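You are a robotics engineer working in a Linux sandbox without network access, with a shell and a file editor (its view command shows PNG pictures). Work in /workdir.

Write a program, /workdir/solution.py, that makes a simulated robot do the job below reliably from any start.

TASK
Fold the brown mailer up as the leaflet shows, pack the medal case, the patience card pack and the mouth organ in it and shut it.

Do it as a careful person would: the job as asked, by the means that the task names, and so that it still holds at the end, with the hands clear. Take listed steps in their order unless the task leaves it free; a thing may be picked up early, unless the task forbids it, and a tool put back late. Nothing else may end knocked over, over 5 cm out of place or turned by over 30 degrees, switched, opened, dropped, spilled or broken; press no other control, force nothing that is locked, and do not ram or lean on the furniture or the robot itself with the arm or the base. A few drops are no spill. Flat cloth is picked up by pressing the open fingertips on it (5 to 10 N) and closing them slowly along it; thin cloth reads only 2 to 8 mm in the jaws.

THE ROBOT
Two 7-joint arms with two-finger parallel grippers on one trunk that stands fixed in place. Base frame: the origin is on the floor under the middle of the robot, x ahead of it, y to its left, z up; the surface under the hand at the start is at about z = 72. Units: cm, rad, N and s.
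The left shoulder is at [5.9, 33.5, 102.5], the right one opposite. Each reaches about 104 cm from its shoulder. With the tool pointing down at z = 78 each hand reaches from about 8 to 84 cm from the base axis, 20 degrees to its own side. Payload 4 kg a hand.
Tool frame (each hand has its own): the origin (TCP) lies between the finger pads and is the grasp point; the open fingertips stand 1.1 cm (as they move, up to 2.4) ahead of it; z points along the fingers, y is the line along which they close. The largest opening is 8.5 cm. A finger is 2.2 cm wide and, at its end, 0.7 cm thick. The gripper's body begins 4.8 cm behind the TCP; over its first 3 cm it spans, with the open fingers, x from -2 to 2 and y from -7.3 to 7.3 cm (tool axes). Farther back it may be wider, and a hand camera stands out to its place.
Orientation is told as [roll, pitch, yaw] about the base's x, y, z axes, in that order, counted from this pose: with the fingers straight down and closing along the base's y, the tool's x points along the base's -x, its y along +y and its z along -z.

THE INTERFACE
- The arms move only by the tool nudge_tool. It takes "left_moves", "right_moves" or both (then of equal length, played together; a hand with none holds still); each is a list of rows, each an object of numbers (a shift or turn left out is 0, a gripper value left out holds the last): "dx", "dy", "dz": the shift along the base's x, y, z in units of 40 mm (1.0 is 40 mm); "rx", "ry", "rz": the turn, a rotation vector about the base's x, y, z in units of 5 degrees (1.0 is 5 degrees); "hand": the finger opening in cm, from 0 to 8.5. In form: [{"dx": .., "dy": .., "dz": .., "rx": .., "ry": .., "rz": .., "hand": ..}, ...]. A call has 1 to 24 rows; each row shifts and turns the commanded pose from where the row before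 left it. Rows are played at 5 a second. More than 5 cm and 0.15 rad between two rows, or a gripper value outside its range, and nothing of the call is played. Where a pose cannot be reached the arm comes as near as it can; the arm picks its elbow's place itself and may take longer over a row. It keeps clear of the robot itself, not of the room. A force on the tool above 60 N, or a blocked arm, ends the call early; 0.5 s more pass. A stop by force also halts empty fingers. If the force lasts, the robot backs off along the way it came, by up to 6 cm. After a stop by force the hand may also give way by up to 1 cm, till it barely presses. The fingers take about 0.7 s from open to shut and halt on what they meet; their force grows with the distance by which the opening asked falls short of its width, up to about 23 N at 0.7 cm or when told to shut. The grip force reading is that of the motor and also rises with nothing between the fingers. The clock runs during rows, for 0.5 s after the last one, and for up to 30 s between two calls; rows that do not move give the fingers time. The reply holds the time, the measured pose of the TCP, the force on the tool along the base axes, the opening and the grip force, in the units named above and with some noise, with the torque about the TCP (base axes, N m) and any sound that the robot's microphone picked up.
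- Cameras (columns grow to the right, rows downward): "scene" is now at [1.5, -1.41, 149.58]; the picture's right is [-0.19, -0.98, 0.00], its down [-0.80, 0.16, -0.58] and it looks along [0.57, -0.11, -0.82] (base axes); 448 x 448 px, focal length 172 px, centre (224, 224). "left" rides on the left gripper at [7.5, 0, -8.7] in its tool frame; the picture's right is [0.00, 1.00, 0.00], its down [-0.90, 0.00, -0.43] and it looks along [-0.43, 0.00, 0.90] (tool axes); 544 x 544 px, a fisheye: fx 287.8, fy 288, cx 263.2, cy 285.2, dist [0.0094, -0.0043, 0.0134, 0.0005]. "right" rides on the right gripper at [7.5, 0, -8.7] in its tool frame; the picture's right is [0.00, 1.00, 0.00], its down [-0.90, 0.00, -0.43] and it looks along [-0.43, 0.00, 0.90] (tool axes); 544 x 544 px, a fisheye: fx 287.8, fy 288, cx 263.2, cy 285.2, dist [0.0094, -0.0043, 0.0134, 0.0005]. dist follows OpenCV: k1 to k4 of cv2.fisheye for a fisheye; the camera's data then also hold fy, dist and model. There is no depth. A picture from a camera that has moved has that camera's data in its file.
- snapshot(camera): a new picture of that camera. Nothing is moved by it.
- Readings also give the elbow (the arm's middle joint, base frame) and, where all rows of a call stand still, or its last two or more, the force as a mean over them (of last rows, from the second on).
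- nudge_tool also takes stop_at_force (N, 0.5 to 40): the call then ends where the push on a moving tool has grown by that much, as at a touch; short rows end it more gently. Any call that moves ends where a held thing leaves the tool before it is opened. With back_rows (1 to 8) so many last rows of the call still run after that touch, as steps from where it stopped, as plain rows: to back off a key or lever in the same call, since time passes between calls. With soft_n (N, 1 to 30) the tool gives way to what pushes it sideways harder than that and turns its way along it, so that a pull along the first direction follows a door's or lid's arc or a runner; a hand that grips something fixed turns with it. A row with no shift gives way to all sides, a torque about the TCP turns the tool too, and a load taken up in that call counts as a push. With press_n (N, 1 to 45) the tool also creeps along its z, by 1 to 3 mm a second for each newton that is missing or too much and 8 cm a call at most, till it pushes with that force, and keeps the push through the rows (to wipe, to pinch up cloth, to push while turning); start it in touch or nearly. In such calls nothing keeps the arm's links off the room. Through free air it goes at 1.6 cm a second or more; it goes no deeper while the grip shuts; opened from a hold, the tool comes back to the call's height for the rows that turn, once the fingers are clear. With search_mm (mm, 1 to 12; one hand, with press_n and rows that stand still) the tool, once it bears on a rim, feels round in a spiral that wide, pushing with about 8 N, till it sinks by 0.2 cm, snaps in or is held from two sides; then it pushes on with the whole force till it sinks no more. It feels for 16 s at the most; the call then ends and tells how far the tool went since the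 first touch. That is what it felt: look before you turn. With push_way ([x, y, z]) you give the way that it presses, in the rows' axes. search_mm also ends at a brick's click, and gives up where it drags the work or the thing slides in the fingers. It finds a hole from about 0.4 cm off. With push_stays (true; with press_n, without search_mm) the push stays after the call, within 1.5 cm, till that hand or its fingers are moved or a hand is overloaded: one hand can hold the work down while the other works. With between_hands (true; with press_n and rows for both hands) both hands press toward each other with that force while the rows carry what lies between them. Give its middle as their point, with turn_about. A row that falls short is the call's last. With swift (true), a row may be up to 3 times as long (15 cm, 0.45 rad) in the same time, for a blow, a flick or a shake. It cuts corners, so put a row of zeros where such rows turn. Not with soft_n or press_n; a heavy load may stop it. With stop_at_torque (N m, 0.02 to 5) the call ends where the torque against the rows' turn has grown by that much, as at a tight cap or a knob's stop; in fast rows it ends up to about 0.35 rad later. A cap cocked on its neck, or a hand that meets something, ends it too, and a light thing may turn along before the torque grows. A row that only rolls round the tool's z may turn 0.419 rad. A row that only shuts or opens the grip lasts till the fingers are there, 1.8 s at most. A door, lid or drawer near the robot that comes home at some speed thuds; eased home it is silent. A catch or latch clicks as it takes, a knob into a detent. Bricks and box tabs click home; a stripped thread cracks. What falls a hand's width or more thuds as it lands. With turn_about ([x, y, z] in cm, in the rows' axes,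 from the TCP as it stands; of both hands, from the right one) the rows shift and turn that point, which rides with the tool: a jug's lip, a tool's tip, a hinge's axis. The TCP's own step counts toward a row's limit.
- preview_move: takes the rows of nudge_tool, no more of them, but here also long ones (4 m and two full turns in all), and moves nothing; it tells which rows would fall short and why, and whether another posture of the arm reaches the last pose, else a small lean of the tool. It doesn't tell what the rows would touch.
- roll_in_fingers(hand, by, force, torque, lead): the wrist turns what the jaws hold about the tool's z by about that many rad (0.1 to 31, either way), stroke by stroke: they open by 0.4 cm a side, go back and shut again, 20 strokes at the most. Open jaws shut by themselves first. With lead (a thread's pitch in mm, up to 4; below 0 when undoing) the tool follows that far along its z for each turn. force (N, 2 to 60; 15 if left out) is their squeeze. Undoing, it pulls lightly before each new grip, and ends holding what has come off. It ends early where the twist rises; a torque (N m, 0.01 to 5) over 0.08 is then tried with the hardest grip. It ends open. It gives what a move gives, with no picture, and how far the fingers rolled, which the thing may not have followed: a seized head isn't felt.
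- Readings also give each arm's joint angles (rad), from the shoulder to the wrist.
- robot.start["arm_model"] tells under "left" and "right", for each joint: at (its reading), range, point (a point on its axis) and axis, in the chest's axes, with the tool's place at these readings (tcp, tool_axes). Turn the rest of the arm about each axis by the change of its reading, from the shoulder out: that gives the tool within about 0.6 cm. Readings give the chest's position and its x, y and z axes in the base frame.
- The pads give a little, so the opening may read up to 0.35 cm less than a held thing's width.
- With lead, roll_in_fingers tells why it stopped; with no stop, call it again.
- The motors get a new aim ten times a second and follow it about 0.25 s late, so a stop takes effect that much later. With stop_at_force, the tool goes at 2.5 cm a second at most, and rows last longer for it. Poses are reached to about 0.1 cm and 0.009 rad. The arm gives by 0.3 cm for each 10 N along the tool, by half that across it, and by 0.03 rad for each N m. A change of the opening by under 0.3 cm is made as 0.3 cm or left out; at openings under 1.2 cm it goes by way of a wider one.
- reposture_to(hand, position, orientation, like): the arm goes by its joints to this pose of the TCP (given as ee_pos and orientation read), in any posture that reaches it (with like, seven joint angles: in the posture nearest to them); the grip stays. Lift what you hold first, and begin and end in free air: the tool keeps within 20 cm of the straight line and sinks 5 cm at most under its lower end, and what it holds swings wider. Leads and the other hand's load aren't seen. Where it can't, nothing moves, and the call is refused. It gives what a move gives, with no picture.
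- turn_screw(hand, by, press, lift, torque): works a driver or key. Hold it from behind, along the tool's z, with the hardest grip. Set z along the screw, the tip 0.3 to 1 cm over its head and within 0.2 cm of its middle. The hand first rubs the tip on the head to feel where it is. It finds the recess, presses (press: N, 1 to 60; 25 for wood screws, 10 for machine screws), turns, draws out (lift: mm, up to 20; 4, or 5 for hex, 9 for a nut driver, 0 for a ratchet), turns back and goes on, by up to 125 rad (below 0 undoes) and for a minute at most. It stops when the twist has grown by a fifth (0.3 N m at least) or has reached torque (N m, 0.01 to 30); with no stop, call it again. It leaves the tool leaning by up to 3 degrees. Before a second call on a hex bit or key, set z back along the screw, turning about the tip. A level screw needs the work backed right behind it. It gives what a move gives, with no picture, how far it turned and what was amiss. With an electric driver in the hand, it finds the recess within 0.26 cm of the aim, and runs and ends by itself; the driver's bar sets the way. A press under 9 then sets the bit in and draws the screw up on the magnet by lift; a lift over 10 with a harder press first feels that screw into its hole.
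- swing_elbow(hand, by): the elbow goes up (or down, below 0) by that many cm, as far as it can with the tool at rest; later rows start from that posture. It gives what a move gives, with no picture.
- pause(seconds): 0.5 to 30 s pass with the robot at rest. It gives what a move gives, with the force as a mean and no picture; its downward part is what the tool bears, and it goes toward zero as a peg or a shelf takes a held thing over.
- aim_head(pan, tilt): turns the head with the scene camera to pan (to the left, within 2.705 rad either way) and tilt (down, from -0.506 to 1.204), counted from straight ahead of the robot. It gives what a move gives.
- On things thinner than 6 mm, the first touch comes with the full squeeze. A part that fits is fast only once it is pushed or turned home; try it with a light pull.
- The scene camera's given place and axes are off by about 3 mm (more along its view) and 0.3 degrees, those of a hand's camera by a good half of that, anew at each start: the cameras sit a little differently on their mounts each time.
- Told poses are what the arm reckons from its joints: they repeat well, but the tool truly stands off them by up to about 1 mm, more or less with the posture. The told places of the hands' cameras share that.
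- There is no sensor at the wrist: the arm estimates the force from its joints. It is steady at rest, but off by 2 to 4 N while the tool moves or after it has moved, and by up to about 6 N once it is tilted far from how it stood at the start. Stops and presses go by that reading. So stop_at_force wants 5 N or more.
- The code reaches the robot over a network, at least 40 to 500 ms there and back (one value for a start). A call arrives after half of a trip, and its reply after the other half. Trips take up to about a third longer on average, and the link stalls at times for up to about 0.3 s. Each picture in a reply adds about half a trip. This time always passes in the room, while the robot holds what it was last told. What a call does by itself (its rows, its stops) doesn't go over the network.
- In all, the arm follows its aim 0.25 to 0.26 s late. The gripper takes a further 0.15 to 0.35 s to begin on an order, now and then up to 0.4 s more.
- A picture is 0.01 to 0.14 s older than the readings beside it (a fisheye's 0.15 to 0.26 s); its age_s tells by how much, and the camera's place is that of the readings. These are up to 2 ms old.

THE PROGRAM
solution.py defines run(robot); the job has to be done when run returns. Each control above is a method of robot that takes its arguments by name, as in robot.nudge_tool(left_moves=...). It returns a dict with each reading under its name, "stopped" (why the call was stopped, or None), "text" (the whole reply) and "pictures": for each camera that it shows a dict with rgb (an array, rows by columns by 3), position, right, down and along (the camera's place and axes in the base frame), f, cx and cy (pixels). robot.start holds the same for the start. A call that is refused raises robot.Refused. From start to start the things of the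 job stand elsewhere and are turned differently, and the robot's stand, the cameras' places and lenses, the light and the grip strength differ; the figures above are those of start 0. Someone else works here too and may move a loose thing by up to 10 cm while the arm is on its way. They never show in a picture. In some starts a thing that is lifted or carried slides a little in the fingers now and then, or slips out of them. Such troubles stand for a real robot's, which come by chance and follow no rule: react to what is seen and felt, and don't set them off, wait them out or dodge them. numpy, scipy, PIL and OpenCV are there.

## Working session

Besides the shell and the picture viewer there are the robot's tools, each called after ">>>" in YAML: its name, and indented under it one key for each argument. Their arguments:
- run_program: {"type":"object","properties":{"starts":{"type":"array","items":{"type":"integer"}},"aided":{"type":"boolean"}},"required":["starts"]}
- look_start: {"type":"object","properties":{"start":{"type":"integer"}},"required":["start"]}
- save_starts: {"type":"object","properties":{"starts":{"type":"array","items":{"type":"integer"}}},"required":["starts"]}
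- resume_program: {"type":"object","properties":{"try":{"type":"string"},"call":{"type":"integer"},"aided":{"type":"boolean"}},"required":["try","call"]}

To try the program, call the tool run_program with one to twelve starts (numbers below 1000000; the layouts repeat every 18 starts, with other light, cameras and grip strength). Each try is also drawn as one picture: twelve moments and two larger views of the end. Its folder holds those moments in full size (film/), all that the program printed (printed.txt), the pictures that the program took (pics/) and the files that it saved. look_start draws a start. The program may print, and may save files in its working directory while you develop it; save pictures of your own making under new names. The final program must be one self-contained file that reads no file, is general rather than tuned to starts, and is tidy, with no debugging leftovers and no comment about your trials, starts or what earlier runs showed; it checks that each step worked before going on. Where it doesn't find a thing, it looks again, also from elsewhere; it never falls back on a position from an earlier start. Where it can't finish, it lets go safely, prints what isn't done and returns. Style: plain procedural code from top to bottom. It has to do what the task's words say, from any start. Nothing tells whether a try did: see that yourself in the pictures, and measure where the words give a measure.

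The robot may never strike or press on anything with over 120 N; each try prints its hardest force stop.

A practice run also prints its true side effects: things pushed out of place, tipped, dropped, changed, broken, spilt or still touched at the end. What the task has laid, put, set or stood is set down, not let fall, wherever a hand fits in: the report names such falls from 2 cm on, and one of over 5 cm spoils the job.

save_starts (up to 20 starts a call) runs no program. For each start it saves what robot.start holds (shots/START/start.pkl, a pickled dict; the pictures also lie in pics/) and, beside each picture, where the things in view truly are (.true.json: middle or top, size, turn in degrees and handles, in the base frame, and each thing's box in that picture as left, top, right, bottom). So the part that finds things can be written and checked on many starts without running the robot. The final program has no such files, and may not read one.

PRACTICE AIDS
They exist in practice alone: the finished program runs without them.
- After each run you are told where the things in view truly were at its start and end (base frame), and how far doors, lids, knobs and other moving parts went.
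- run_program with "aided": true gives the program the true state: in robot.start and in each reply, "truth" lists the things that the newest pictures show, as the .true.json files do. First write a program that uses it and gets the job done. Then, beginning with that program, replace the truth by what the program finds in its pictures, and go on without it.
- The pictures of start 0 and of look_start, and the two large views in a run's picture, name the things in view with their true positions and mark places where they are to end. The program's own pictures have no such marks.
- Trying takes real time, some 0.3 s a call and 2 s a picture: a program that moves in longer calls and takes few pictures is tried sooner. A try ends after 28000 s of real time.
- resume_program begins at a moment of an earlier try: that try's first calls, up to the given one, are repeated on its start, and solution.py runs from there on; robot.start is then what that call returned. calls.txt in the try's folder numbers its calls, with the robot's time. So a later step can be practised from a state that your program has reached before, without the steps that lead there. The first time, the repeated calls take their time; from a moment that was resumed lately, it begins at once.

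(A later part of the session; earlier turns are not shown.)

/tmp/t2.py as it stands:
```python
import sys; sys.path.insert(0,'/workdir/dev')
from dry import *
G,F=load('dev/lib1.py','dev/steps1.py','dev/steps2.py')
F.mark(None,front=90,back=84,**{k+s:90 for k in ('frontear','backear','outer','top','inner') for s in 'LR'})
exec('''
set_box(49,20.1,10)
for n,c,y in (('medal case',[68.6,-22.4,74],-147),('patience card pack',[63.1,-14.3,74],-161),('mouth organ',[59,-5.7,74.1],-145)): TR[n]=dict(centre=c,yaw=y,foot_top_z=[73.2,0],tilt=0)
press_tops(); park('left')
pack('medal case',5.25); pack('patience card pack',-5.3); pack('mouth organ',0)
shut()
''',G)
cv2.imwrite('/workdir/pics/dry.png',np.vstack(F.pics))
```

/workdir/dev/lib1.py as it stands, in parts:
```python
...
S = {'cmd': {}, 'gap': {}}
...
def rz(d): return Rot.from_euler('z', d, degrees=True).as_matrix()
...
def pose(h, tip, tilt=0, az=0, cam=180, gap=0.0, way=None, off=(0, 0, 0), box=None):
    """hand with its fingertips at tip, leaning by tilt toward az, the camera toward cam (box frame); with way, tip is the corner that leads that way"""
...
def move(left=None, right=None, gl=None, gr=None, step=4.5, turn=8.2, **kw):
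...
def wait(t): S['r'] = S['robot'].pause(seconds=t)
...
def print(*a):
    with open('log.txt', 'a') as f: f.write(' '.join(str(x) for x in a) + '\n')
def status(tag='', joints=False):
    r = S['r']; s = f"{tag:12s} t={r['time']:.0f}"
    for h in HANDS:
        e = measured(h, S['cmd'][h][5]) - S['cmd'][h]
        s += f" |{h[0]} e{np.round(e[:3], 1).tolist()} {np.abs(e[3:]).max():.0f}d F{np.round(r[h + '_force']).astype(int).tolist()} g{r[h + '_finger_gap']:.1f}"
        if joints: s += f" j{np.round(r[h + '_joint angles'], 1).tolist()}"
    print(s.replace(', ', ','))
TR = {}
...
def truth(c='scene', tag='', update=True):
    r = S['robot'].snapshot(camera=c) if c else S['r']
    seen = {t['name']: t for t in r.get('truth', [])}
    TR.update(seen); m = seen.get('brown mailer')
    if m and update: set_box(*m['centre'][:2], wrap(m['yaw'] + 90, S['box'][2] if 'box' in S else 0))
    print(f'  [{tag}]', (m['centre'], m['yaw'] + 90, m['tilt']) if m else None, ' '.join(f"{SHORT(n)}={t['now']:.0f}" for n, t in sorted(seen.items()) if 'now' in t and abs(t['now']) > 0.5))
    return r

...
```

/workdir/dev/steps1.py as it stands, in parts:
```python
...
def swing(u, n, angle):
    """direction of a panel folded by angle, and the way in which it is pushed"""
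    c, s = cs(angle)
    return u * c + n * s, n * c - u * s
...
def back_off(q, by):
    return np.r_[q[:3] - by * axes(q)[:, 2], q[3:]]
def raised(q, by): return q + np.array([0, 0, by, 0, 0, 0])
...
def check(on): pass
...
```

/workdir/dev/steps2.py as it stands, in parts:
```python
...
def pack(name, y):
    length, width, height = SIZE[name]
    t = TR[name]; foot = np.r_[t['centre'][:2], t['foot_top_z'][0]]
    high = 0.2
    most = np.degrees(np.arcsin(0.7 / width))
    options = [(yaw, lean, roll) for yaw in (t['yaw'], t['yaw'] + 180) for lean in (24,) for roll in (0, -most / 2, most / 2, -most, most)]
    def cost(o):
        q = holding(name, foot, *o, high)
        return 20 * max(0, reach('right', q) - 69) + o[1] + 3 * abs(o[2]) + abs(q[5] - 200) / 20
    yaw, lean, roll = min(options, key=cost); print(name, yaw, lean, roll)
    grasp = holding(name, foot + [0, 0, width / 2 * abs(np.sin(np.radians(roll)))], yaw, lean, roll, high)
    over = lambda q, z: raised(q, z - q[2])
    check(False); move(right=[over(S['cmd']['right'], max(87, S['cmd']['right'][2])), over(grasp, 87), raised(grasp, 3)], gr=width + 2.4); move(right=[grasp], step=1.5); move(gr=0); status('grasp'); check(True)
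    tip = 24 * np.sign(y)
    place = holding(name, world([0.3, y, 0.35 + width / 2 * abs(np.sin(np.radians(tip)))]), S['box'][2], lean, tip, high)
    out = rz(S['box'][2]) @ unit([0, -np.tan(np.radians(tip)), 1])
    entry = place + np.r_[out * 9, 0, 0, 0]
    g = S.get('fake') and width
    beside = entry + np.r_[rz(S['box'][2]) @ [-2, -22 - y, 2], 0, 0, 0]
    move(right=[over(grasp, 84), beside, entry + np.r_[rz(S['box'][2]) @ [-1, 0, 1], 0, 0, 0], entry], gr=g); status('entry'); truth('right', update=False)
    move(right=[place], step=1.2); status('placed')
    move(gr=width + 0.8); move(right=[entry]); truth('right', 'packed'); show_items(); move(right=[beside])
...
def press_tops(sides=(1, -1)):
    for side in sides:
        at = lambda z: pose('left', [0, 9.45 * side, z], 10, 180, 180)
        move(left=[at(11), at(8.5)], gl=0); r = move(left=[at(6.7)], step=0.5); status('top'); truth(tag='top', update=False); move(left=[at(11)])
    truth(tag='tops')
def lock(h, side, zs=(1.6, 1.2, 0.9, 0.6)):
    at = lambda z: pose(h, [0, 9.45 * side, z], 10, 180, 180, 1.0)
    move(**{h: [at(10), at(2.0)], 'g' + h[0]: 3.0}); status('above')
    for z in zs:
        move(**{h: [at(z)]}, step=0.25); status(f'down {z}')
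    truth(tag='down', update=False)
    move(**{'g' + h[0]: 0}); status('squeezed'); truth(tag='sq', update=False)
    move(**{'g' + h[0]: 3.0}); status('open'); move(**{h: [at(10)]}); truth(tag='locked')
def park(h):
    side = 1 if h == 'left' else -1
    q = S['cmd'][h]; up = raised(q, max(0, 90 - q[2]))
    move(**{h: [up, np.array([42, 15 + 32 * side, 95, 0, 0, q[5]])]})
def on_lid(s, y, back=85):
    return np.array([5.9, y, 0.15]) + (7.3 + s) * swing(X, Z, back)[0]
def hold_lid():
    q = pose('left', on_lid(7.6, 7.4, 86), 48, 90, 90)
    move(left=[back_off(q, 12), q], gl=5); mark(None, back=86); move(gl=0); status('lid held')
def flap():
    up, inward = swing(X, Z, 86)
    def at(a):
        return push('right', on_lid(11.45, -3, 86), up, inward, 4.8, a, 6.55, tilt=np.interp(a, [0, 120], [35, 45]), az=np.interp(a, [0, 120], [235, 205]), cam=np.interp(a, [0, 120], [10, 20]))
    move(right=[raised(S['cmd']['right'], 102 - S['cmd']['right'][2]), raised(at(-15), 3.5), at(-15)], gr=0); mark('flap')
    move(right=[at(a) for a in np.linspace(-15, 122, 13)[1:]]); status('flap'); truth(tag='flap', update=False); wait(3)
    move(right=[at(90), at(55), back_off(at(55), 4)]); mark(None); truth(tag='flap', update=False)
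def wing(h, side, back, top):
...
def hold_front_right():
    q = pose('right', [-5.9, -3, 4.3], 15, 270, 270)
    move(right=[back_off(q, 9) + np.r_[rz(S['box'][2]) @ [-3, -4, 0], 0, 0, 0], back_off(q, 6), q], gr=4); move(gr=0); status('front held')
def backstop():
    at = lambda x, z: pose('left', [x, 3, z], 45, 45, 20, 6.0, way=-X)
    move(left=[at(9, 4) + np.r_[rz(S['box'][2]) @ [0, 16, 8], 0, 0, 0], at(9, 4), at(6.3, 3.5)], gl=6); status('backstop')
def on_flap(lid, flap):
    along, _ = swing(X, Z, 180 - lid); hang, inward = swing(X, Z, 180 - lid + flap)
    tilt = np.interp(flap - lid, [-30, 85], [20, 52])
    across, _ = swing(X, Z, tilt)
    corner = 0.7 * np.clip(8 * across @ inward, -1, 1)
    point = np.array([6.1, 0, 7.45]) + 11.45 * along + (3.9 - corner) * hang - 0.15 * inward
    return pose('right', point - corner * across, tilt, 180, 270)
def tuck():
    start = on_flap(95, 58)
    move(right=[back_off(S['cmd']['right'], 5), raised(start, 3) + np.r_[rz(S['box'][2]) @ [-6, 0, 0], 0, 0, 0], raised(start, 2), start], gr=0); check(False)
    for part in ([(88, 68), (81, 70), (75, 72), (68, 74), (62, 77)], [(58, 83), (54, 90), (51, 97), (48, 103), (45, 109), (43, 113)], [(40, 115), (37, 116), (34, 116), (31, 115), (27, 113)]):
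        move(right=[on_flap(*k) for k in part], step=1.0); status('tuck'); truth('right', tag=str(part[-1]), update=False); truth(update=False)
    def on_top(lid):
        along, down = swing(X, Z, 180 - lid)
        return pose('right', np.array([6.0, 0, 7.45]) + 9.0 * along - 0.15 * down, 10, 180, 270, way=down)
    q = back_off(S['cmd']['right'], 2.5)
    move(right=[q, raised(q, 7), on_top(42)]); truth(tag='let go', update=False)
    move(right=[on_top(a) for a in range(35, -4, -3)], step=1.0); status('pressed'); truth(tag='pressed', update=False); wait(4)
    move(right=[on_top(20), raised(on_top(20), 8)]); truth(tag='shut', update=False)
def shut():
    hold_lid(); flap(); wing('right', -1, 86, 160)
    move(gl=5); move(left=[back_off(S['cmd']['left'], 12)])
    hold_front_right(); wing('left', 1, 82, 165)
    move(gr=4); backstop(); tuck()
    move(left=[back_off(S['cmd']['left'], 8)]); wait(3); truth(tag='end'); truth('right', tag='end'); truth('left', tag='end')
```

View /workdir/pics/s.png

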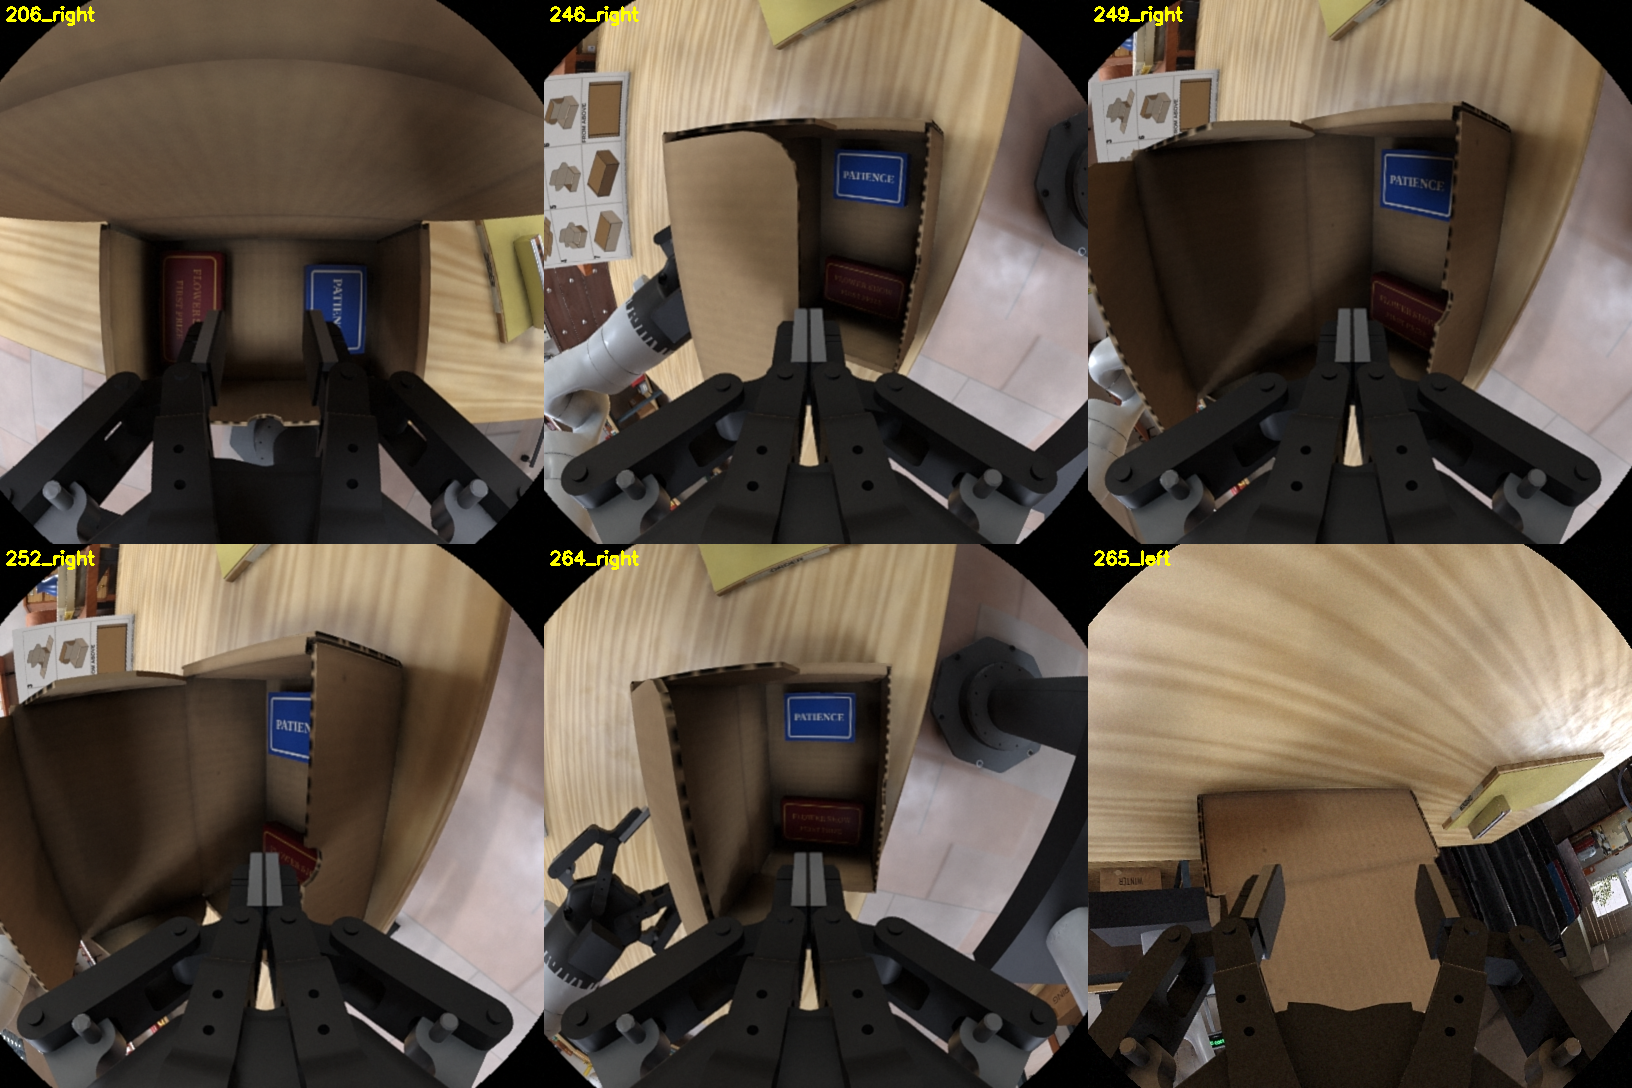

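```bash
cd /workdir; python3 - <<'E'
s=open('dev/steps2.py').read()
s=s.replace("move(gr=0); status('grasp'); check(True)","move(gr=0); status('grasp'); check(True)\n    if S.get('probe'):\n        truth('right', update=False)\n        for dz in (0.8, 2.0):\n            move(right=[raised(grasp, dz)], step=1.0); truth('right', update=False); print(TR[name]['centre'], TR[name]['tilt']); wait(2); truth('right', update=False); print(TR[name]['centre'], TR[name]['tilt'], S['r']['right_finger_force']); status('probe')")
s=s.replace("on_lid(7.6, 7.4, 86)","on_lid(7.6, 7.4, 89.5)").replace("back=86","back=89.5").replace("swing(X, Z, 86)","swing(X, Z, 89.5)").replace("on_lid(11.45, -3, 86)","on_lid(11.45, -3, 89.5)")
s=s.replace("wing('right', -1, 86, 160)","wing('right', -1, 89.5, 166)").replace("wing('left', 1, 82, 165)","wing('left', 1, 89.5, 166)")
s=s.replace("point = np.array([6.1, 0, 7.45])","point = np.array([5.95, 0, 7.45])")
s=s.replace("truth('right', tag=str(part[-1]), update=False); truth(update=False)","truth('right', tag=str(part[-1]), update=False)")
s=s.replace("([(88, 68), (81, 70), (75, 72), (68, 74), (62, 77)], [(58, 83), (54, 90), (51, 97), (48, 103), (45, 109), (43, 113)], [(40, 115), (37, 116), (34, 116), (31, 115), (27, 113)])","([(88, 68), (81, 70), (75, 72)], [(68, 74), (62, 77)], [(58, 83), (54, 90), (51, 97)], [(48, 103), (45, 109), (43, 113)], [(40, 115), (37, 116), (34, 116)], [(31, 115), (27, 113)])")
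open('dev/steps2.py','w').write(s)
E
./mk <<'E'
S['gap']={'left':3,'right':5.5}; S['probe']=1
truth(); pack('mouth organ',0)
park('right'); press_tops((1,)); park('left'); truth()
shut()
E
```

```text
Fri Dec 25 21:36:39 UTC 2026
```

>>> resume_program:
  try: "035_start13"
  call: 155
  aided: true

```text
start 13: the program ran to its end; ended at 400 s after 80 calls; force stops 0; side effects: none; picture: runs/037_start13/film.png
truly, at the start (base frame, cm): brown mailer middle [62.0, 27.9, 72.1], turned -90.0 degrees; medal case middle [68.6, -22.4, 74.0], turned -147.0 degrees; brown mailer inside top [62.4, 27.9, 72.3], turned -90.0 degrees; patience card pack middle [63.1, -14.3, 74.0], turned -161.0 degrees; mouth organ middle [59.0, -5.7, 74.1], turned -145.0 degrees; yellow job board middle [63.6, -14.0, 72.6], turned -151.0 degrees; brown mailer front wall middle [52.5, 27.9, 72.1], turned to 0.0 degrees (shut 90.0, open 0.0); brown mailer right front ear middle [52.6, 15.8, 72.1], turned to -0.0 degrees (shut 90.0, open 0.0); brown mailer right outer wall middle [62.0, 14.4, 72.1], turned to -0.0 degrees (shut 90.0, open 0.0); brown mailer right wall top middle [62.0, 10.4, 72.1], turned to 0.0 degrees (shut 90.0, open 0.0); brown mailer left front ear middle [52.7, 40.0, 72.1], turned to -0.0 degrees (shut 90.0, open 0.0); brown mailer right inner wall middle [62.0, 6.5, 72.1], turned to 0.0 degrees (shut 90.0, open 0.0); brown mailer back wall middle [71.6, 27.9, 72.1], turned to -0.0 degrees (shut 90.0, open 0.0); brown mailer left outer wall middle [62.1, 41.4, 72.1], turned to -0.0 degrees (shut 90.0, open 0.0); brown mailer right back ear middle [71.4, 15.7, 72.1], turned to 0.0 degrees (shut 90.0, open 0.0); brown mailer left wall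 top middle [62.1, 45.4, 72.1], turned to 0.0 degrees (shut 90.0, open 0.0)
truly, at the end (base frame, cm): brown mailer middle [48.9, 20.3, 72.1], turned -80.0 degrees; medal case middle [48.1, 25.8, 73.1], turned -171.0 degrees; brown mailer inside top [49.3, 20.4, 72.3], turned -80.0 degrees; patience card pack middle [50.0, 14.8, 73.1], turned -169.0 degrees; mouth organ middle [49.1, 20.3, 73.2], turned -170.0 degrees; brown mailer tuck flap middle [52.8, 21.0, 93.0], turned to 53.4 degrees (shut 90.0, open 0.0); brown mailer lid middle [55.1, 21.4, 85.2], turned to -1.2 degrees (shut 90.0, open 0.0); brown mailer left lid wing middle [51.0, 29.3, 85.3], turned to 95.0 degrees (shut 90.0, open 0.0); brown mailer back wall middle [54.8, 21.4, 75.8], turned to 89.0 degrees (shut 90.0, open 0.0); brown mailer right lid wing middle [53.9, 12.5, 85.3], turned to 92.9 degrees (shut 90.0, open 0.0); brown mailer left back ear middle [50.6, 30.3, 75.7], turned to 89.5 degrees (shut 90.0, open 0.0); brown mailer left wall top middle [47.3, 29.7, 79.5], turned to 84.1 degrees (shut 90.0, open 0.0); brown mailer left inner wall middle [47.4, 29.3, 75.9], turned to 95.3 degrees (shut 90.0, open 0.0); brown mailer left outer wall middle [47.2, 30.0, 75.8], turned to 89.6 degrees (shut 90.0, open 0.0); brown mailer right wall top middle [50.6, 11.0, 79.5], turned to 81.1 degrees (shut 90.0, open 0.0); brown mailer front wall middle [43.1, 19.3, 75.8], turned to 89.9 degrees (shut 90.0, open 0.0)
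truly, parts that move: brown mailer front wall turns from 90 (shut) to 0 (open) degrees: 0 at the start, 0 to 90.1 on the way, 89.9 at the end; brown mailer right front ear turns from 90 (shut) to 0 (open) degrees: -0 at the start, -0 to 89.5 on the way, 89.5 at the end; brown mailer right outer wall turns from 90 (shut) to 0 (open) degrees: -0 at the start, -0 to 89.7 on the way, 89.7 at the end; brown mailer right wall top turns from 90 (shut) to 0 (open) degrees: 0 at the start, 0 to 81.1 on the way, 81.1 at the end; brown mailer left front ear turns from 90 (shut) to 0 (open) degrees: -0 at the start, -0 to 89.5 on the way, 89.5 at the end; brown mailer right inner wall turns from 90 (shut) to 0 (open) degrees: 0 at the start, 0 to 98.8 on the way, 98.2 at the end; brown mailer back wall turns from 90 (shut) to 0 (open) degrees: -0 at the start, -0 to 91 on the way, 89 at the end; brown mailer left outer wall turns from 90 (shut) to 0 (open) degrees: -0 at the start, -0 to 90.3 on the way, 89.6 at the end
```

```bash
cd /workdir; ./lg | sed 's/ j\[[^]]*\]//g; s/ [LR][BF]E=\(89\|90\)//g; s/ [LR]OW=90//g'
```

```text
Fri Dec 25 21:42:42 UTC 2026
runs/037_start13 235 400.2 s snapshot
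  [] ([48.9, 20.3, 72.1], 10.0, 0) BW=88 FW=90 LWT=77 RIW=99 RWT=81 TF=1
mouth organ 35.0 24 0
grasp        t=276 |l e[0.0,0.0,0.0] 0d F[0,-3,2] g3.0 |r e[-0.0,-0.1,0.0] 0d F[-1,1,-3] g2.7
  [] ([48.9, 20.3, 72.1], 10.0, 0) BW=88 LIW=102 LWT=77 RIW=99 RWT=81
  [] ([48.9, 20.3, 72.1], 10.0, 0) BW=88 LIW=102 LWT=77 RIW=99 RWT=81
[59.0, -5.7, 74.9] 0
  [] ([48.9, 20.3, 72.1], 10.0, 0) BW=88 LIW=102 LWT=77 RIW=99 RWT=81
[59.0, -5.7, 74.9] 0 20.7
probe        t=280 |l e[0.0,0.0,0.0] 0d F[-1,-3,2] g3.0 |r e[-0.0,-0.0,0.0] 0d F[-1,1,-2] g2.7
  [] ([48.9, 20.3, 72.1], 10.0, 0) BW=88 LIW=102 LWT=77 RIW=99 RWT=81
[59.0, -5.7, 76.1] 0
  [] ([48.9, 20.3, 72.1], 10.0, 0) BW=88 LIW=102 LWT=77 RIW=99 RWT=81
[59.0, -5.7, 76.1] 0 20.6
probe        t=284 |l e[0.0,0.0,0.0] 0d F[-1,-3,2] g3.0 |r e[-0.1,0.0,0.0] 0d F[0,1,-4] g2.7
entry        t=288 |l e[-0.0,0.0,0.0] 0d F[-1,-2,3] g3.0 |r e[-0.2,-0.0,-0.1] 0d F[-2,1,-6] g2.7
  [] ([48.9, 20.3, 72.1], 10.0, 0) BW=88 FW=90 LIW=102 LWT=77 RIW=99 RWT=81 TF=1
placed       t=290 |l e[0.0,-0.0,0.0] 0d F[-1,-2,3] g3.0 |r e[-0.1,-0.0,0.1] 0d F[-2,0,-5] g2.7
  [packed] ([48.9, 20.3, 72.1], 10.0, 0) BW=88 FW=90 LIW=102 LWT=77 RIW=99 RWT=81 TF=1
    medal case [0.3 5.6 1.1] 178 0
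    patience card pack [ 0.2 -5.5  1.1] -179 0
    mouth organ [0.3 0.  1.2] -180 0
NOTE ['heard: click, click']
top          t=300 |l e[0.0,-0.2,1.0] 0d F[-3,-1,25] g0.0 |r e[-0.1,-0.0,0.1] 0d F[-2,1,-3] g3.5
  [top] ([48.9, 20.3, 72.1], 10.0, 0) BW=89 FW=90 LIW=95 LWT=86 RIW=99 RWT=81 TF=1
  [tops] ([48.9, 20.3, 72.1], 10.0, 0) BW=89 FW=90 LIW=94 LWT=85 RIW=99 RWT=81 TF=1
  [] ([48.9, 20.3, 72.1], 10.0, 0) FW=90 LIW=94 LWT=85 RWT=81 TF=1
lid held     t=314 |l e[0.1,-0.1,-0.1] 0d F[-4,1,1] g0.3 |r e[-0.1,0.0,0.1] 0d F[-2,2,-4] g3.5
flap         t=321 |l e[0.1,-0.1,-0.1] 1d F[-1,2,1] g0.4 |r e[0.0,-0.2,0.3] 0d F[-3,2,0] g0.0
  [flap] ([48.9, 20.6, 72.2], 8.0, 0) BW=90 LIW=94 LLW=2 LWT=85 RIW=99 RWT=81 TF=118
  [flap] ([49.1, 20.4, 72.1], 10.0, 0) BW=90 FW=90 LIW=94 LLW=1 LWT=85 RWT=81 TF=67
wingR        t=334 |l e[0.1,-0.1,-0.1] 0d F[0,2,1] g0.3 |r e[-0.1,-0.1,-0.0] 0d F[-2,5,-5] g0.0
  [wingR] ([49.2, 20.4, 72.2], 10.0, 0) BW=90 LWT=85 RIW=99 RLW=160 RWT=81 TF=67
  [wingR] ([49.2, 20.4, 72.1], 10.0, 0) LIW=95 LWT=85 RIW=99 RLW=93 RWT=81 TF=67
front held   t=351 |l e[0.1,-0.0,-0.0] 0d F[-1,0,1] g5.0 |r e[-0.0,-0.1,0.0] 0d F[0,2,-3] g0.3
wingL        t=358 |l e[0.1,-0.2,0.0] 0d F[-2,3,0] g0.0 |r e[-0.1,-0.1,0.1] 0d F[0,2,-4] g0.3
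  [wingL] ([48.9, 20.3, 72.2], 9.0, 0) FW=90 LIW=95 LLW=164 LWT=84 L=-2 RIW=98 RWT=81 TF=67
  [wingL] ([48.9, 20.3, 72.2], 10.0, 0) BW=89 FW=90 LLW=95 LWT=84 L=-1 RIW=98 RLW=93 RWT=81
backstop     t=369 |l e[0.1,-0.1,0.0] 0d F[-2,-1,3] g6.1 |r e[-0.1,-0.1,0.0] 0d F[0,3,-5] g4.0
tuck         t=374 |l e[0.1,-0.1,0.0] 0d F[-1,-1,2] g6.1 |r e[-0.1,-0.1,0.0] 0d F[-1,1,-2] g0.0
  [(75, 72)] ([48.9, 20.3, 72.1], 10.0, 0) BW=91 LIW=95 LLW=95 LWT=84 L=7 RIW=98 RLW=93 RWT=81 TF=80
tuck         t=376 |l e[0.1,-0.1,-0.0] 0d F[-1,-1,2] g6.1 |r e[-0.2,-0.1,0.0] 0d F[0,2,-5] g0.0
  [(62, 77)] ([48.9, 20.3, 72.1], 10.0, 0) BW=91 LIW=95 LLW=95 LWT=84 RIW=98 RLW=93 RWT=81 TF=67
tuck         t=378 |l e[0.1,-0.1,-0.0] 0d F[-1,-1,2] g6.1 |r e[-0.1,-0.1,0.0] 0d F[-1,1,-2] g0.0
  [(51, 97)] ([48.9, 20.3, 72.1], 10.0, 0) BW=91 FW=90 LIW=95 LLW=95 LWT=84 RLW=93 RWT=81 TF=67
tuck         t=379 |l e[0.1,-0.1,-0.0] 0d F[-1,0,2] g6.1 |r e[-0.1,-0.1,0.0] 0d F[-1,2,-5] g0.0
  [(43, 113)] ([48.9, 20.3, 72.1], 10.0, 0) BW=91 FW=90 LIW=95 LLW=95 LWT=84 RLW=93 RWT=81 TF=67
tuck         t=381 |l e[0.1,-0.1,0.0] 0d F[-1,-1,2] g6.1 |r e[-0.2,-0.1,-0.0] 0d F[-1,1,-3] g0.0
  [(34, 116)] ([48.9, 20.3, 72.1], 10.0, 0) BW=91 FW=90 LIW=95 LLW=95 LWT=84 RLW=93 RWT=81 TF=67
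tuck         t=382 |l e[0.1,-0.1,0.0] 0d F[-1,0,2] g6.1 |r e[-0.1,-0.1,-0.0] 0d F[-1,1,-2] g0.0
  [(27, 113)] ([48.9, 20.3, 72.1], 10.0, 0) BW=91 FW=90 LIW=95 LLW=95 LWT=84 RIW=98 RLW=93 RWT=81
  [let go] ([48.9, 20.3, 72.9], 10.0, 8) BW=89 FW=90 LIW=95 LLW=95 LWT=84 L=-4 RLW=93 RWT=81 TF=80
pressed      t=388 |l e[0.1,-0.1,0.0] 0d F[-1,0,2] g6.1 |r e[-0.1,-0.1,-0.0] 0d F[-1,3,-3] g0.0
  [pressed] ([48.9, 20.3, 72.1], 10.0, 0) BW=89 FW=90 LIW=95 LLW=95 LWT=84 L=-1 RIW=98 RLW=93 RWT=81
  [shut] ([48.9, 20.3, 72.1], 10.0, 0) BW=89 LIW=95 LLW=95 LWT=84 L=-1 RIW=98 RLW=93 RWT=81 TF=53
  [end] ([48.9, 20.3, 72.1], 10.0, 0) BW=89 FW=90 LIW=95 LLW=95 LWT=84 L=-1 RLW=93 RWT=81 TF=53
  [end] ([48.9, 20.3, 72.1], 10.0, 0) BW=89 FW=90 LIW=95 LLW=95 LWT=84 L=-1 RLW=93 RWT=81 TF=53
  [end] ([48.9, 20.3, 72.1], 10.0, 0) BW=89 FW=90 LIW=95 LLW=95 LWT=84 L=-1 RLW=93 RWT=81 TF=53
```

```bash
cd /workdir; cat runs/037_start13/calls.txt | sed -n '186,216p' | awk '{printf "%s:%s:%s ", $1,$2,substr($4,1,1)}'; python3 - <<'E'
s=open('dev/steps2.py').read()
a=s.index('def backstop'); b=s.index('def shut')
s=s[:a]+'''JAW = 4.6
def astride(lid, corner):
    """left hand upright, one fingertip on the lid and one on the flap, which meet at the angle corner"""
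    along, down = swing(X, Z, 180 - lid); hang, inward = swing(X, Z, 360 - lid - corner)
    ridge = np.array([5.95, 0, 7.45]) + 11.45 * along - 0.15 * (down + inward) / (1 + down @ inward)
    cot = lambda a: 1 / np.tan(np.radians(a))
    depth = JAW / (cot(lid) - cot(lid + corner))
    return pose('left', ridge + [depth * cot(lid) - JAW / 2, 0, -depth], cam=90, gap=JAW)
def tuck():
    start = astride(90, 75) + np.r_[rz(S['box'][2]) @ [0.5, 0, 0], 0, 0, 0]
    move(left=[raised(S['cmd']['left'], 97 - S['cmd']['left'][2]), raised(start, 6)], gl=JAW); check(False)
    move(left=[start], step=1.2); status('astride'); truth('left', update=False)
    for part in ([(85, 74), (75, 72), (67, 70)], [(60, 69), (52, 68), (45, 67)], [(40, 67), (34, 67)], [(30, 67), (26, 68)]):
        move(left=[astride(*k) for k in part], step=1.0); status('tuck'); truth('left', tag=str(part[-1]), update=False)
    def on_top(lid):
        along, down = swing(X, Z, 180 - lid)
        return pose('left', np.array([5.95, 0, 7.45]) + 7.9 * along - 0.15 * down - JAW / 2 * X, cam=90, gap=JAW)
    move(left=[on_top(a) for a in (22, 16, 10)], step=0.7); status('in'); truth('left', tag='in', update=False)
    move(left=[on_top(a) for a in (5, 0, -3)], step=0.7); status('pressed'); truth('left', tag='pressed', update=False); wait(4)
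    move(left=[on_top(12), raised(on_top(12), 9)], step=1.0); truth(tag='shut', update=False)
def shut():
    hold_lid(); flap(); wing('right', -1, 89.5, 168)
    move(gl=5); move(left=[back_off(S['cmd']['left'], 12)])
    hold_front_right(); wing('left', 1, 89.5, 166)
    finish()
def finish():
    move(gr=4); move(right=[back_off(S['cmd']['right'], 7)]); park('right'); tuck()
    wait(5); truth(tag='end'); truth('left', tag='end')
'''
open('dev/steps2.py','w').write(s)
E
python3 /tmp/t2.py | sed -n '47,80p' | cut -c1-220
./mk <<'E'
S['gap']={'left':0,'right':0}
truth(); finish()
E
```

```text
186:314.2:n 187:318.0:n 188:321.0:n 189:321.1:s 190:324.9:p 191:326.8:n 192:326.9:s 193:330.4:n 194:333.8:n 195:334.0:s 196:338.7:p 197:340.9:n 198:341.0:s 199:342.7:n 200:343.9:n 201:348.3:n 202:350.9:n 203:354.8:n 204:358.4:n 205:358.5:s 206:363.2:p 207:364.7:n 208:364.8:s 209:366.1:n 210:369.4:n 211:372.0:n 212:374.2:n 213:374.3:s 214:375.8:n 215:375.9:s 216:377.7:n  47 t=110 n=4 l:39-45 angle=-125.0@0 r:front/pad=-0.0@3 r:front/pivot=0.36@3 r:front/knuckle=0.25@3 r:front/finger=0.55@3 pad
 48 t=111 n=1 r:57-57  
 49 t=113 n=2 r:57-57 r:flap/elbow=-0.0@1 
 50 t=115 n=9 r:46-58 r:flap/elbow=-0.0@0 
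 51 t=119 n=16 l:44-56  
 52 t=121 n=5 l:53-55  
 53 t=123 n=6 l:49-52  
 54 t=125 n=5 l:47-49  
 55 t=126 n=2 l:46-46  
 56 t=127 n=2 l:45-45  
 57 t=129 n=6 l:43-45  
 58 t=130 n=3 l:43-43  
 59 t=137 n=12 l:43-47  
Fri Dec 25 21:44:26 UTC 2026
```

```bash
cd /workdir; sed -i "s/move(gr=4); move(right=\[back_off(S\['cmd'\]\['right'\], 7)\]); park('right'); tuck()/move(gr=3); q = back_off(S['cmd']['right'], 4.5); move(right=[q, q + np.r_[rz(S['box'][2]) @ [-5, -5, 2], 0, 0, 0]]); park('right'); tuck()/" dev/steps2.py; python3 /tmp/t2.py | sed -n '48,52p' | cut -c1-220
./mk <<'E'
S['gap']={'left':0,'right':0}
truth(); finish()
E
```

```text
 48 t=111 n=1 r:57-57  
 49 t=113 n=4 r:51-57  
 50 t=115 n=8 r:46-52  
 51 t=119 n=16 l:44-56  
 52 t=121 n=5 l:53-55  
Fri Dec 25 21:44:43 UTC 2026
```

>>> resume_program:
  try: "037_start13"
  call: 208
  aided: true

```text
start 13: the program ran to its end; ended at 402 s after 27 calls; force stops 0; side effects: none; picture: runs/038_start13/film.png
truly, at the start (base frame, cm): brown mailer middle [62.0, 27.9, 72.1], turned -90.0 degrees; medal case middle [68.6, -22.4, 74.0], turned -147.0 degrees; brown mailer inside top [62.4, 27.9, 72.3], turned -90.0 degrees; patience card pack middle [63.1, -14.3, 74.0], turned -161.0 degrees; mouth organ middle [59.0, -5.7, 74.1], turned -145.0 degrees; yellow job board middle [63.6, -14.0, 72.6], turned -151.0 degrees; brown mailer front wall middle [52.5, 27.9, 72.1], turned to 0.0 degrees (shut 90.0, open 0.0); brown mailer right front ear middle [52.6, 15.8, 72.1], turned to -0.0 degrees (shut 90.0, open 0.0); brown mailer right outer wall middle [62.0, 14.4, 72.1], turned to -0.0 degrees (shut 90.0, open 0.0); brown mailer right wall top middle [62.0, 10.4, 72.1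], turned to 0.0 degrees (shut 90.0, open 0.0); brown mailer left front ear middle [52.7, 40.0, 72.1], turned to -0.0 degrees (shut 90.0, open 0.0); brown mailer right inner wall middle [62.0, 6.5, 72.1], turned to 0.0 degrees (shut 90.0, open 0.0); brown mailer back wall middle [71.6, 27.9, 72.1], turned to -0.0 degrees (shut 90.0, open 0.0); brown mailer left outer wall middle [62.1, 41.4, 72.1], turned to -0.0 degrees (shut 90.0, open 0.0); brown mailer right back ear middle [71.4, 15.7, 72.1], turned to 0.0 degrees (shut 90.0, open 0.0); brown mailer left wall top middle [62.1, 45.4, 72.1], turned to 0.0 degrees (shut 90.0, open 0.0)
truly, at the end (base frame, cm): brown mailer lid middle [48.4, 20.4, 80.6], turned to 78.5 degrees (shut 90.0, open 0.0); brown mailer tuck flap middle [42.8, 19.4, 78.4], turned to 99.0 degrees (shut 90.0, open 0.0); brown mailer right wall top middle [49.8, 11.0, 79.5], turned to 81.2 degrees (shut 90.0, open 0.0); brown mailer left wall top middle [46.5, 29.8, 79.5], turned to 84.0 degrees (shut 90.0, open 0.0); brown mailer front wall middle [42.3, 19.4, 75.8], turned to 89.4 degrees (shut 90.0, open 0.0); brown mailer left lid wing middle [46.4, 28.7, 77.9], turned to 95.1 degrees (shut 90.0, open 0.0); brown mailer back wall middle [54.0, 21.4, 75.8], turned to 90.2 degrees (shut 90.0, open 0.0); brown mailer left inner wall middle [46.6, 29.4, 75.9], turned to 95.4 degrees (shut 90.0, open 0.0); brown mailer right outer wall middle [49.9, 10.7, 75.8], turned to 89.7 degrees (shut 90.0, open 0.0); brown mailer left outer wall middle [46.5, 30.1, 75.8], turned to 89.7 degrees (shut 90.0, open 0.0); yellow job board middle [63.5, -14.0, 72.6], turned -151.0 degrees
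truly, parts that move: brown mailer front wall turns from 90 (shut) to 0 (open) degrees: 0 at the start, 0 to 90.1 on the way, 89.4 at the end; brown mailer right front ear turns from 90 (shut) to 0 (open) degrees: -0 at the start, -0 to -0 on the way, -0 at the end; brown mailer right outer wall turns from 90 (shut) to 0 (open) degrees: -0 at the start, -0 to 89.7 on the way, 89.7 at the end; brown mailer right wall top turns from 90 (shut) to 0 (open) degrees: 0 at the start, 0 to 81.2 on the way, 81.2 at the end; brown mailer left front ear turns from 90 (shut) to 0 (open) degrees: -0 at the start, -0 to 89.5 on the way, 89.5 at the end; brown mailer right inner wall turns from 90 (shut) to 0 (open) degrees: 0 at the start, 0 to 98.8 on the way, 98.2 at the end; brown mailer back wall turns from 90 (shut) to 0 (open) degrees: -0 at the start, -0 to 91.1 on the way, 90.2 at the end; brown mailer left outer wall turns from 90 (shut) to 0 (open) degrees: -0 at the start, -0 to 90.3 on the way, 89.7 at the end
```

```bash
cd /workdir; cat > lg <<'E'
#!/bin/bash
cd /workdir; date; for d in $(ls -d runs/*|tail -${1:-1}); do echo $d $(tail -1 $d/calls.txt); cat $d/log.txt | sed 's/ j\[[^]]*\]//g; s/ [LR][BF]E=\(89\|90\)//g; s/ [LR]OW=90//g; s/-0\.0/0/g' | cut -c1-250; done
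E
./lg
```

```text
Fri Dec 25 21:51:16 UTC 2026
runs/038_start13 235 402.3 s snapshot
  [] ([48.9, 20.3, 72.2], 10.0, 0) BW=89 FW=90 LLW=95 LWT=84 L=-1 RIW=98 RLW=93 RWT=81
astride      t=376 |l e[0.0,-0.1,0.0] 0d F[0,-4,4] g4.6 |r e[0,0.0,-0.1] 0d F[0,1,-3] g3.0
  [] ([48.9, 20.3, 72.1], 10.0, 0) BW=89 LIW=95 LLW=95 LWT=84 L=1 RIW=98 RLW=93 RWT=81 TF=105
tuck         t=378 |l e[0.1,-0.1,0.1] 1d F[2,-1,6] g4.8 |r e[0,0.0,-0.1] 0d F[0,1,-3] g3.0
  [(67, 70)] ([48.9, 20.3, 72.1], 10.0, 0) BW=91 FW=90 LIW=95 LLW=95 LWT=84 L=18 RIW=98 RLW=93 RWT=81 TF=110
tuck         t=380 |l e[0.1,-0.2,0.2] 1d F[2,-2,9] g4.8 |r e[-0.1,0.0,-0.1] 0d F[0,1,-2] g3.0
  [(45, 67)] ([48.9, 20.3, 72.1], 10.0, 0) BW=91 FW=90 LIW=95 LLW=95 LWT=84 L=39 RIW=98 RLW=93 RWT=81 TF=113
tuck         t=381 |l e[0.0,-0.2,0.3] 1d F[-1,-3,9] g4.7 |r e[-0.1,0.0,-0.1] 0d F[0,1,-2] g3.0
  [(34, 67)] ([48.9, 20.3, 72.1], 10.0, 0) BW=91 FW=90 LIW=95 LLW=95 LWT=84 L=50 RIW=98 RLW=93 RWT=81 TF=112
tuck         t=383 |l e[-0.1,-0.2,0.2] 1d F[-1,-1,10] g4.7 |r e[-0.1,0.0,-0.1] 0d F[0,1,-2] g3.0
  [(26, 68)] ([48.9, 20.3, 72.1], 10.0, 0) BW=91 FW=90 LIW=95 LLW=95 LWT=84 L=59 RIW=98 RLW=93 RWT=81 TF=110
STOPPED stopped in row 5 (left hand): the held thing left the tool; the commanded pose is now the 
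in           t=386 |l e[0.0,-0.1,0.2] 0d F[2,-3,6] g4.6 |r e[0,0.0,-0.1] 0d F[1,1,-3] g3.0
  [in] ([48.1, 20.3, 72.1], 10.0, 0) BW=91 FW=89 LIW=95 LLW=95 LWT=84 L=75 RIW=98 RLW=93 RWT=81 TF=102
pressed      t=387 |l e[0.3,0,1.1] 1d F[-3,0,27] g5.1 |r e[-0.1,0,-0.1] 0d F[0,1,-2] g3.0
  [pressed] ([48.1, 20.3, 72.1], 10.0, 0) BW=91 FW=89 LIW=95 LLW=95 LWT=84 L=81 RIW=98 RLW=93 RWT=81 TF=98
STOPPED stopped in row 5 (left hand): the held thing left the tool; the commanded pose is now the 
  [shut] ([48.2, 20.4, 72.1], 10.0, 0) BW=90 FW=89 LIW=95 LLW=95 LWT=84 L=78 RIW=98 RLW=93 RWT=81 TF=99
  [end] ([48.2, 20.4, 72.1], 10.0, 0) BW=90 FW=89 LIW=95 LLW=95 LWT=84 L=78 RIW=98 RLW=93 RWT=81 TF=99
  [end] ([48.2, 20.4, 72.1], 10.0, 0) BW=90 FW=89 LIW=95 LLW=95 LWT=84 L=78 RIW=98 RLW=93 RWT=81 TF=99
```

```bash
cd /workdir; python3 - <<'E'
s=open('dev/steps2.py').read()
a=s.index('def lock(h'); b=s.index('def park(h)')
s=s[:a]+"""def lock(h, side):
    at = lambda z: pose(h, [0, 9.45 * side, z], 15, 180, 180, 1.0)
    move(**{h: [at(10), at(1.0)], 'g' + h[0]: 3.0}); status('above')
    move(**{'g' + h[0]: 0}); status('squeezed')
    move(**{h: [at(0.0)]}, step=0.3); status('down'); truth(tag='down', update=False)
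    move(**{'g' + h[0]: 3.0}); status('open'); move(**{h: [at(10)]}); truth(tag='locked')
"""+s[b:]
s=s.replace("tip = 24 * np.sign(y)","tip = 22 * np.sign(y)")
s=s.replace("""    move(left=[on_top(a) for a in (5, 0, -3)], step=0.7); status('pressed'); truth('left', tag='pressed', update=False); wait(4)
    move(left=[on_top(12), raised(on_top(12), 9)], step=1.0); truth(tag='shut', update=False)""","""    move(left=[on_top(a) for a in (5, 0, -2)], step=0.7); status('pressed'); truth('left', tag='pressed', update=False)
    move(left=[on_top(12)], gl=0); truth(tag='shut')
    at = lambda z: pose('left', [-4.0, 0, z], cam=90)
    move(left=[at(9.5), at(8.3)]); move(left=[at(7.1)], step=0.4); status('pressed'); truth(tag='pressed', update=False); wait(4)
    move(left=[at(8), at(20)]); truth(tag='shut', update=False)""")
open('dev/steps2.py','w').write(s)
t=open('/tmp/t2.py').read()
t=t.replace("press_tops(); park","lock('left',1); lock('left',-1); park").replace("pack('medal case',5.25); pack('patience card pack',-5.3); pack('mouth organ',0)","pack('mouth organ',0); pack('medal case',4.4); pack('patience card pack',-4.3)")
open('/tmp/t2.py','w').write(t)
E
python3 /tmp/t2.py | sed -n '1,36p' | cut -c1-220 | grep =.*/
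./mk <<'E'
S['gap']={'left':4,'right':4}
truth(); lock('left',1); lock('left',-1); park('left'); truth()
pack('mouth organ',0); pack('medal case',4.4); pack('patience card pack',-4.3)
truth(); shut()
E
```

```text
  2 t=3 n=1 l:34-34 l:frontearL/pad=-0.0@0 l:frontearL/pivot=-0.0@0 l:frontearL/finger=0.51@0 l:frontearL/knuckle=-0.0@0 l:backearL/pad=-0.0@0 l:backearL/finger=0.53@0 l:backearL/knuckle=0.3@0 l:outerL/pad=-0.0@0 l:outer
  3 t=5 n=4 l:33-34 l:frontearL/pad=-0.0@3 l:frontearL/pivot=-0.0@3 l:frontearL/finger=0.51@0 l:frontearL/knuckle=-0.0@3 l:backearL/pad=-0.0@3 l:backearL/finger=0.52@1 l:backearL/knuckle=0.23@3 l:outerL/finger=0.17@0 l:o
  4 t=6 n=1 l:33-33 l:frontearL/palm=0.17@0 l:outerL/knuckle=0.46@0 l:outerL/palm=-0.0@0 l:topL/knuckle=0.59@0 l:topL/palm=-0.0@0 l:innerL/knuckle=0.53@0 l:innerL/palm=-0.0@0 
  7 t=10 n=1 l:44-44 l:frontearR/pad=-0.0@0 l:frontearR/pivot=-0.0@0 l:frontearR/finger=0.52@0 l:frontearR/knuckle=-0.0@0 l:backearR/pad=-0.0@0 l:backearR/finger=0.51@0 l:backearR/knuckle=0.28@0 l:outerR/pad=-0.0@0 l:out
  8 t=12 n=4 l:44-44 l:frontearR/pad=-0.0@3 l:frontearR/pivot=-0.0@3 l:frontearR/finger=0.52@3 l:frontearR/knuckle=-0.0@3 l:backearR/pad=-0.0@3 l:backearR/finger=0.51@0 l:backearR/knuckle=0.21@3 l:outerR/finger=0.17@0 l:
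  9 t=13 n=1 l:44-44 l:frontearR/palm=0.18@0 l:outerR/knuckle=0.48@0 l:outerR/palm=-0.0@0 l:topR/palm=-0.0@0 l:innerR/knuckle=0.51@0 l:innerR/palm=-0.0@0 
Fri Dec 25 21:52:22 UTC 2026
```

>>> resume_program:
  try: "032_start13"
  call: 112
  aided: true

```text
start 13: the program ran to its end; ended at 387 s after 103 calls; force stops 0; side effects: patience card pack was let fall 2 cm into its place; picture: runs/039_start13/film.png
truly, at the start (base frame, cm): brown mailer middle [62.0, 27.9, 72.1], turned -90.0 degrees; medal case middle [68.6, -22.4, 74.0], turned -147.0 degrees; brown mailer inside top [62.4, 27.9, 72.3], turned -90.0 degrees; patience card pack middle [63.1, -14.3, 74.0], turned -161.0 degrees; mouth organ middle [59.0, -5.7, 74.1], turned -145.0 degrees; yellow job board middle [63.6, -14.0, 72.6], turned -151.0 degrees; brown mailer front wall middle [52.5, 27.9, 72.1], turned to 0.0 degrees (shut 90.0, open 0.0); brown mailer right front ear middle [52.6, 15.8, 72.1], turned to -0.0 degrees (shut 90.0, open 0.0); brown mailer right outer wall middle [62.0, 14.4, 72.1], turned to -0.0 degrees (shut 90.0, open 0.0); brown mailer right wall top middle [62.0, 10.4, 72.1], turned to 0.0 degrees (shut 90.0, open 0.0); brown mailer left front ear middle [52.7, 40.0, 72.1], turned to -0.0 degrees (shut 90.0, open 0.0); brown mailer right inner wall middle [62.0, 6.5, 72.1], turned to 0.0 degrees (shut 90.0, open 0.0); brown mailer back wall middle [71.6, 27.9, 72.1], turned to -0.0 degrees (shut 90.0, open 0.0); brown mailer left outer wall middle [62.1, 41.4, 72.1], turned to -0.0 degrees (shut 90.0, open 0.0); brown mailer right back ear middle [71.4, 15.7, 72.1], turned to 0.0 degrees (shut 90.0, open 0.0); brown mailer left wall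 top middle [62.1, 45.4, 72.1], turned to 0.0 degrees (shut 90.0, open 0.0)
truly, at the end (base frame, cm): brown mailer lid middle [48.3, 20.1, 79.2], turned to 91.5 degrees (shut 90.0, open 0.0); brown mailer left wall top middle [46.5, 29.5, 79.5], turned to 75.7 degrees (shut 90.0, open 0.0); brown mailer right wall top middle [49.9, 10.7, 79.5], turned to 81.4 degrees (shut 90.0, open 0.0); brown mailer front wall middle [42.4, 19.1, 75.8], turned to 89.7 degrees (shut 90.0, open 0.0); brown mailer tuck flap middle [42.7, 19.1, 75.7], turned to 88.2 degrees (shut 90.0, open 0.0); brown mailer left lid wing middle [46.9, 28.5, 76.5], turned to 93.6 degrees (shut 90.0, open 0.0); brown mailer left inner wall middle [46.6, 29.1, 76.0], turned to 103.5 degrees (shut 90.0, open 0.0); brown mailer right inner wall middle [49.8, 11.1, 76.0], turned to 98.0 degrees (shut 90.0, open 0.0); brown mailer back wall middle [54.0, 21.1, 75.8], turned to 90.6 degrees (shut 90.0, open 0.0); brown mailer left outer wall middle [46.5, 29.8, 75.8], turned to 89.8 degrees (shut 90.0, open 0.0); yellow job board middle [63.5, -14.0, 72.6], turned -151.0 degrees
truly, parts that move: brown mailer front wall turns from 90 (shut) to 0 (open) degrees: 0 at the start, 0 to 90.1 on the way, 89.7 at the end; brown mailer right front ear turns from 90 (shut) to 0 (open) degrees: -0 at the start, -0 to -0 on the way, -0 at the end; brown mailer right outer wall turns from 90 (shut) to 0 (open) degrees: -0 at the start, -0 to 90 on the way, 89.7 at the end; brown mailer right wall top turns from 90 (shut) to 0 (open) degrees: 0 at the start, 0 to 81.4 on the way, 81.4 at the end; brown mailer left front ear turns from 90 (shut) to 0 (open) degrees: -0 at the start, -0 to 89.6 on the way, 89.5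 at the end; brown mailer right inner wall turns from 90 (shut) to 0 (open) degrees: 0 at the start, 0 to 100.1 on the way, 98 at the end; brown mailer back wall turns from 90 (shut) to 0 (open) degrees: -0 at the start, -0 to 91.1 on the way, 90.6 at the end; brown mailer left outer wall turns from 90 (shut) to 0 (open) degrees: -0 at the start, -0 to 89.8 on the way, 89.8 at the end
```

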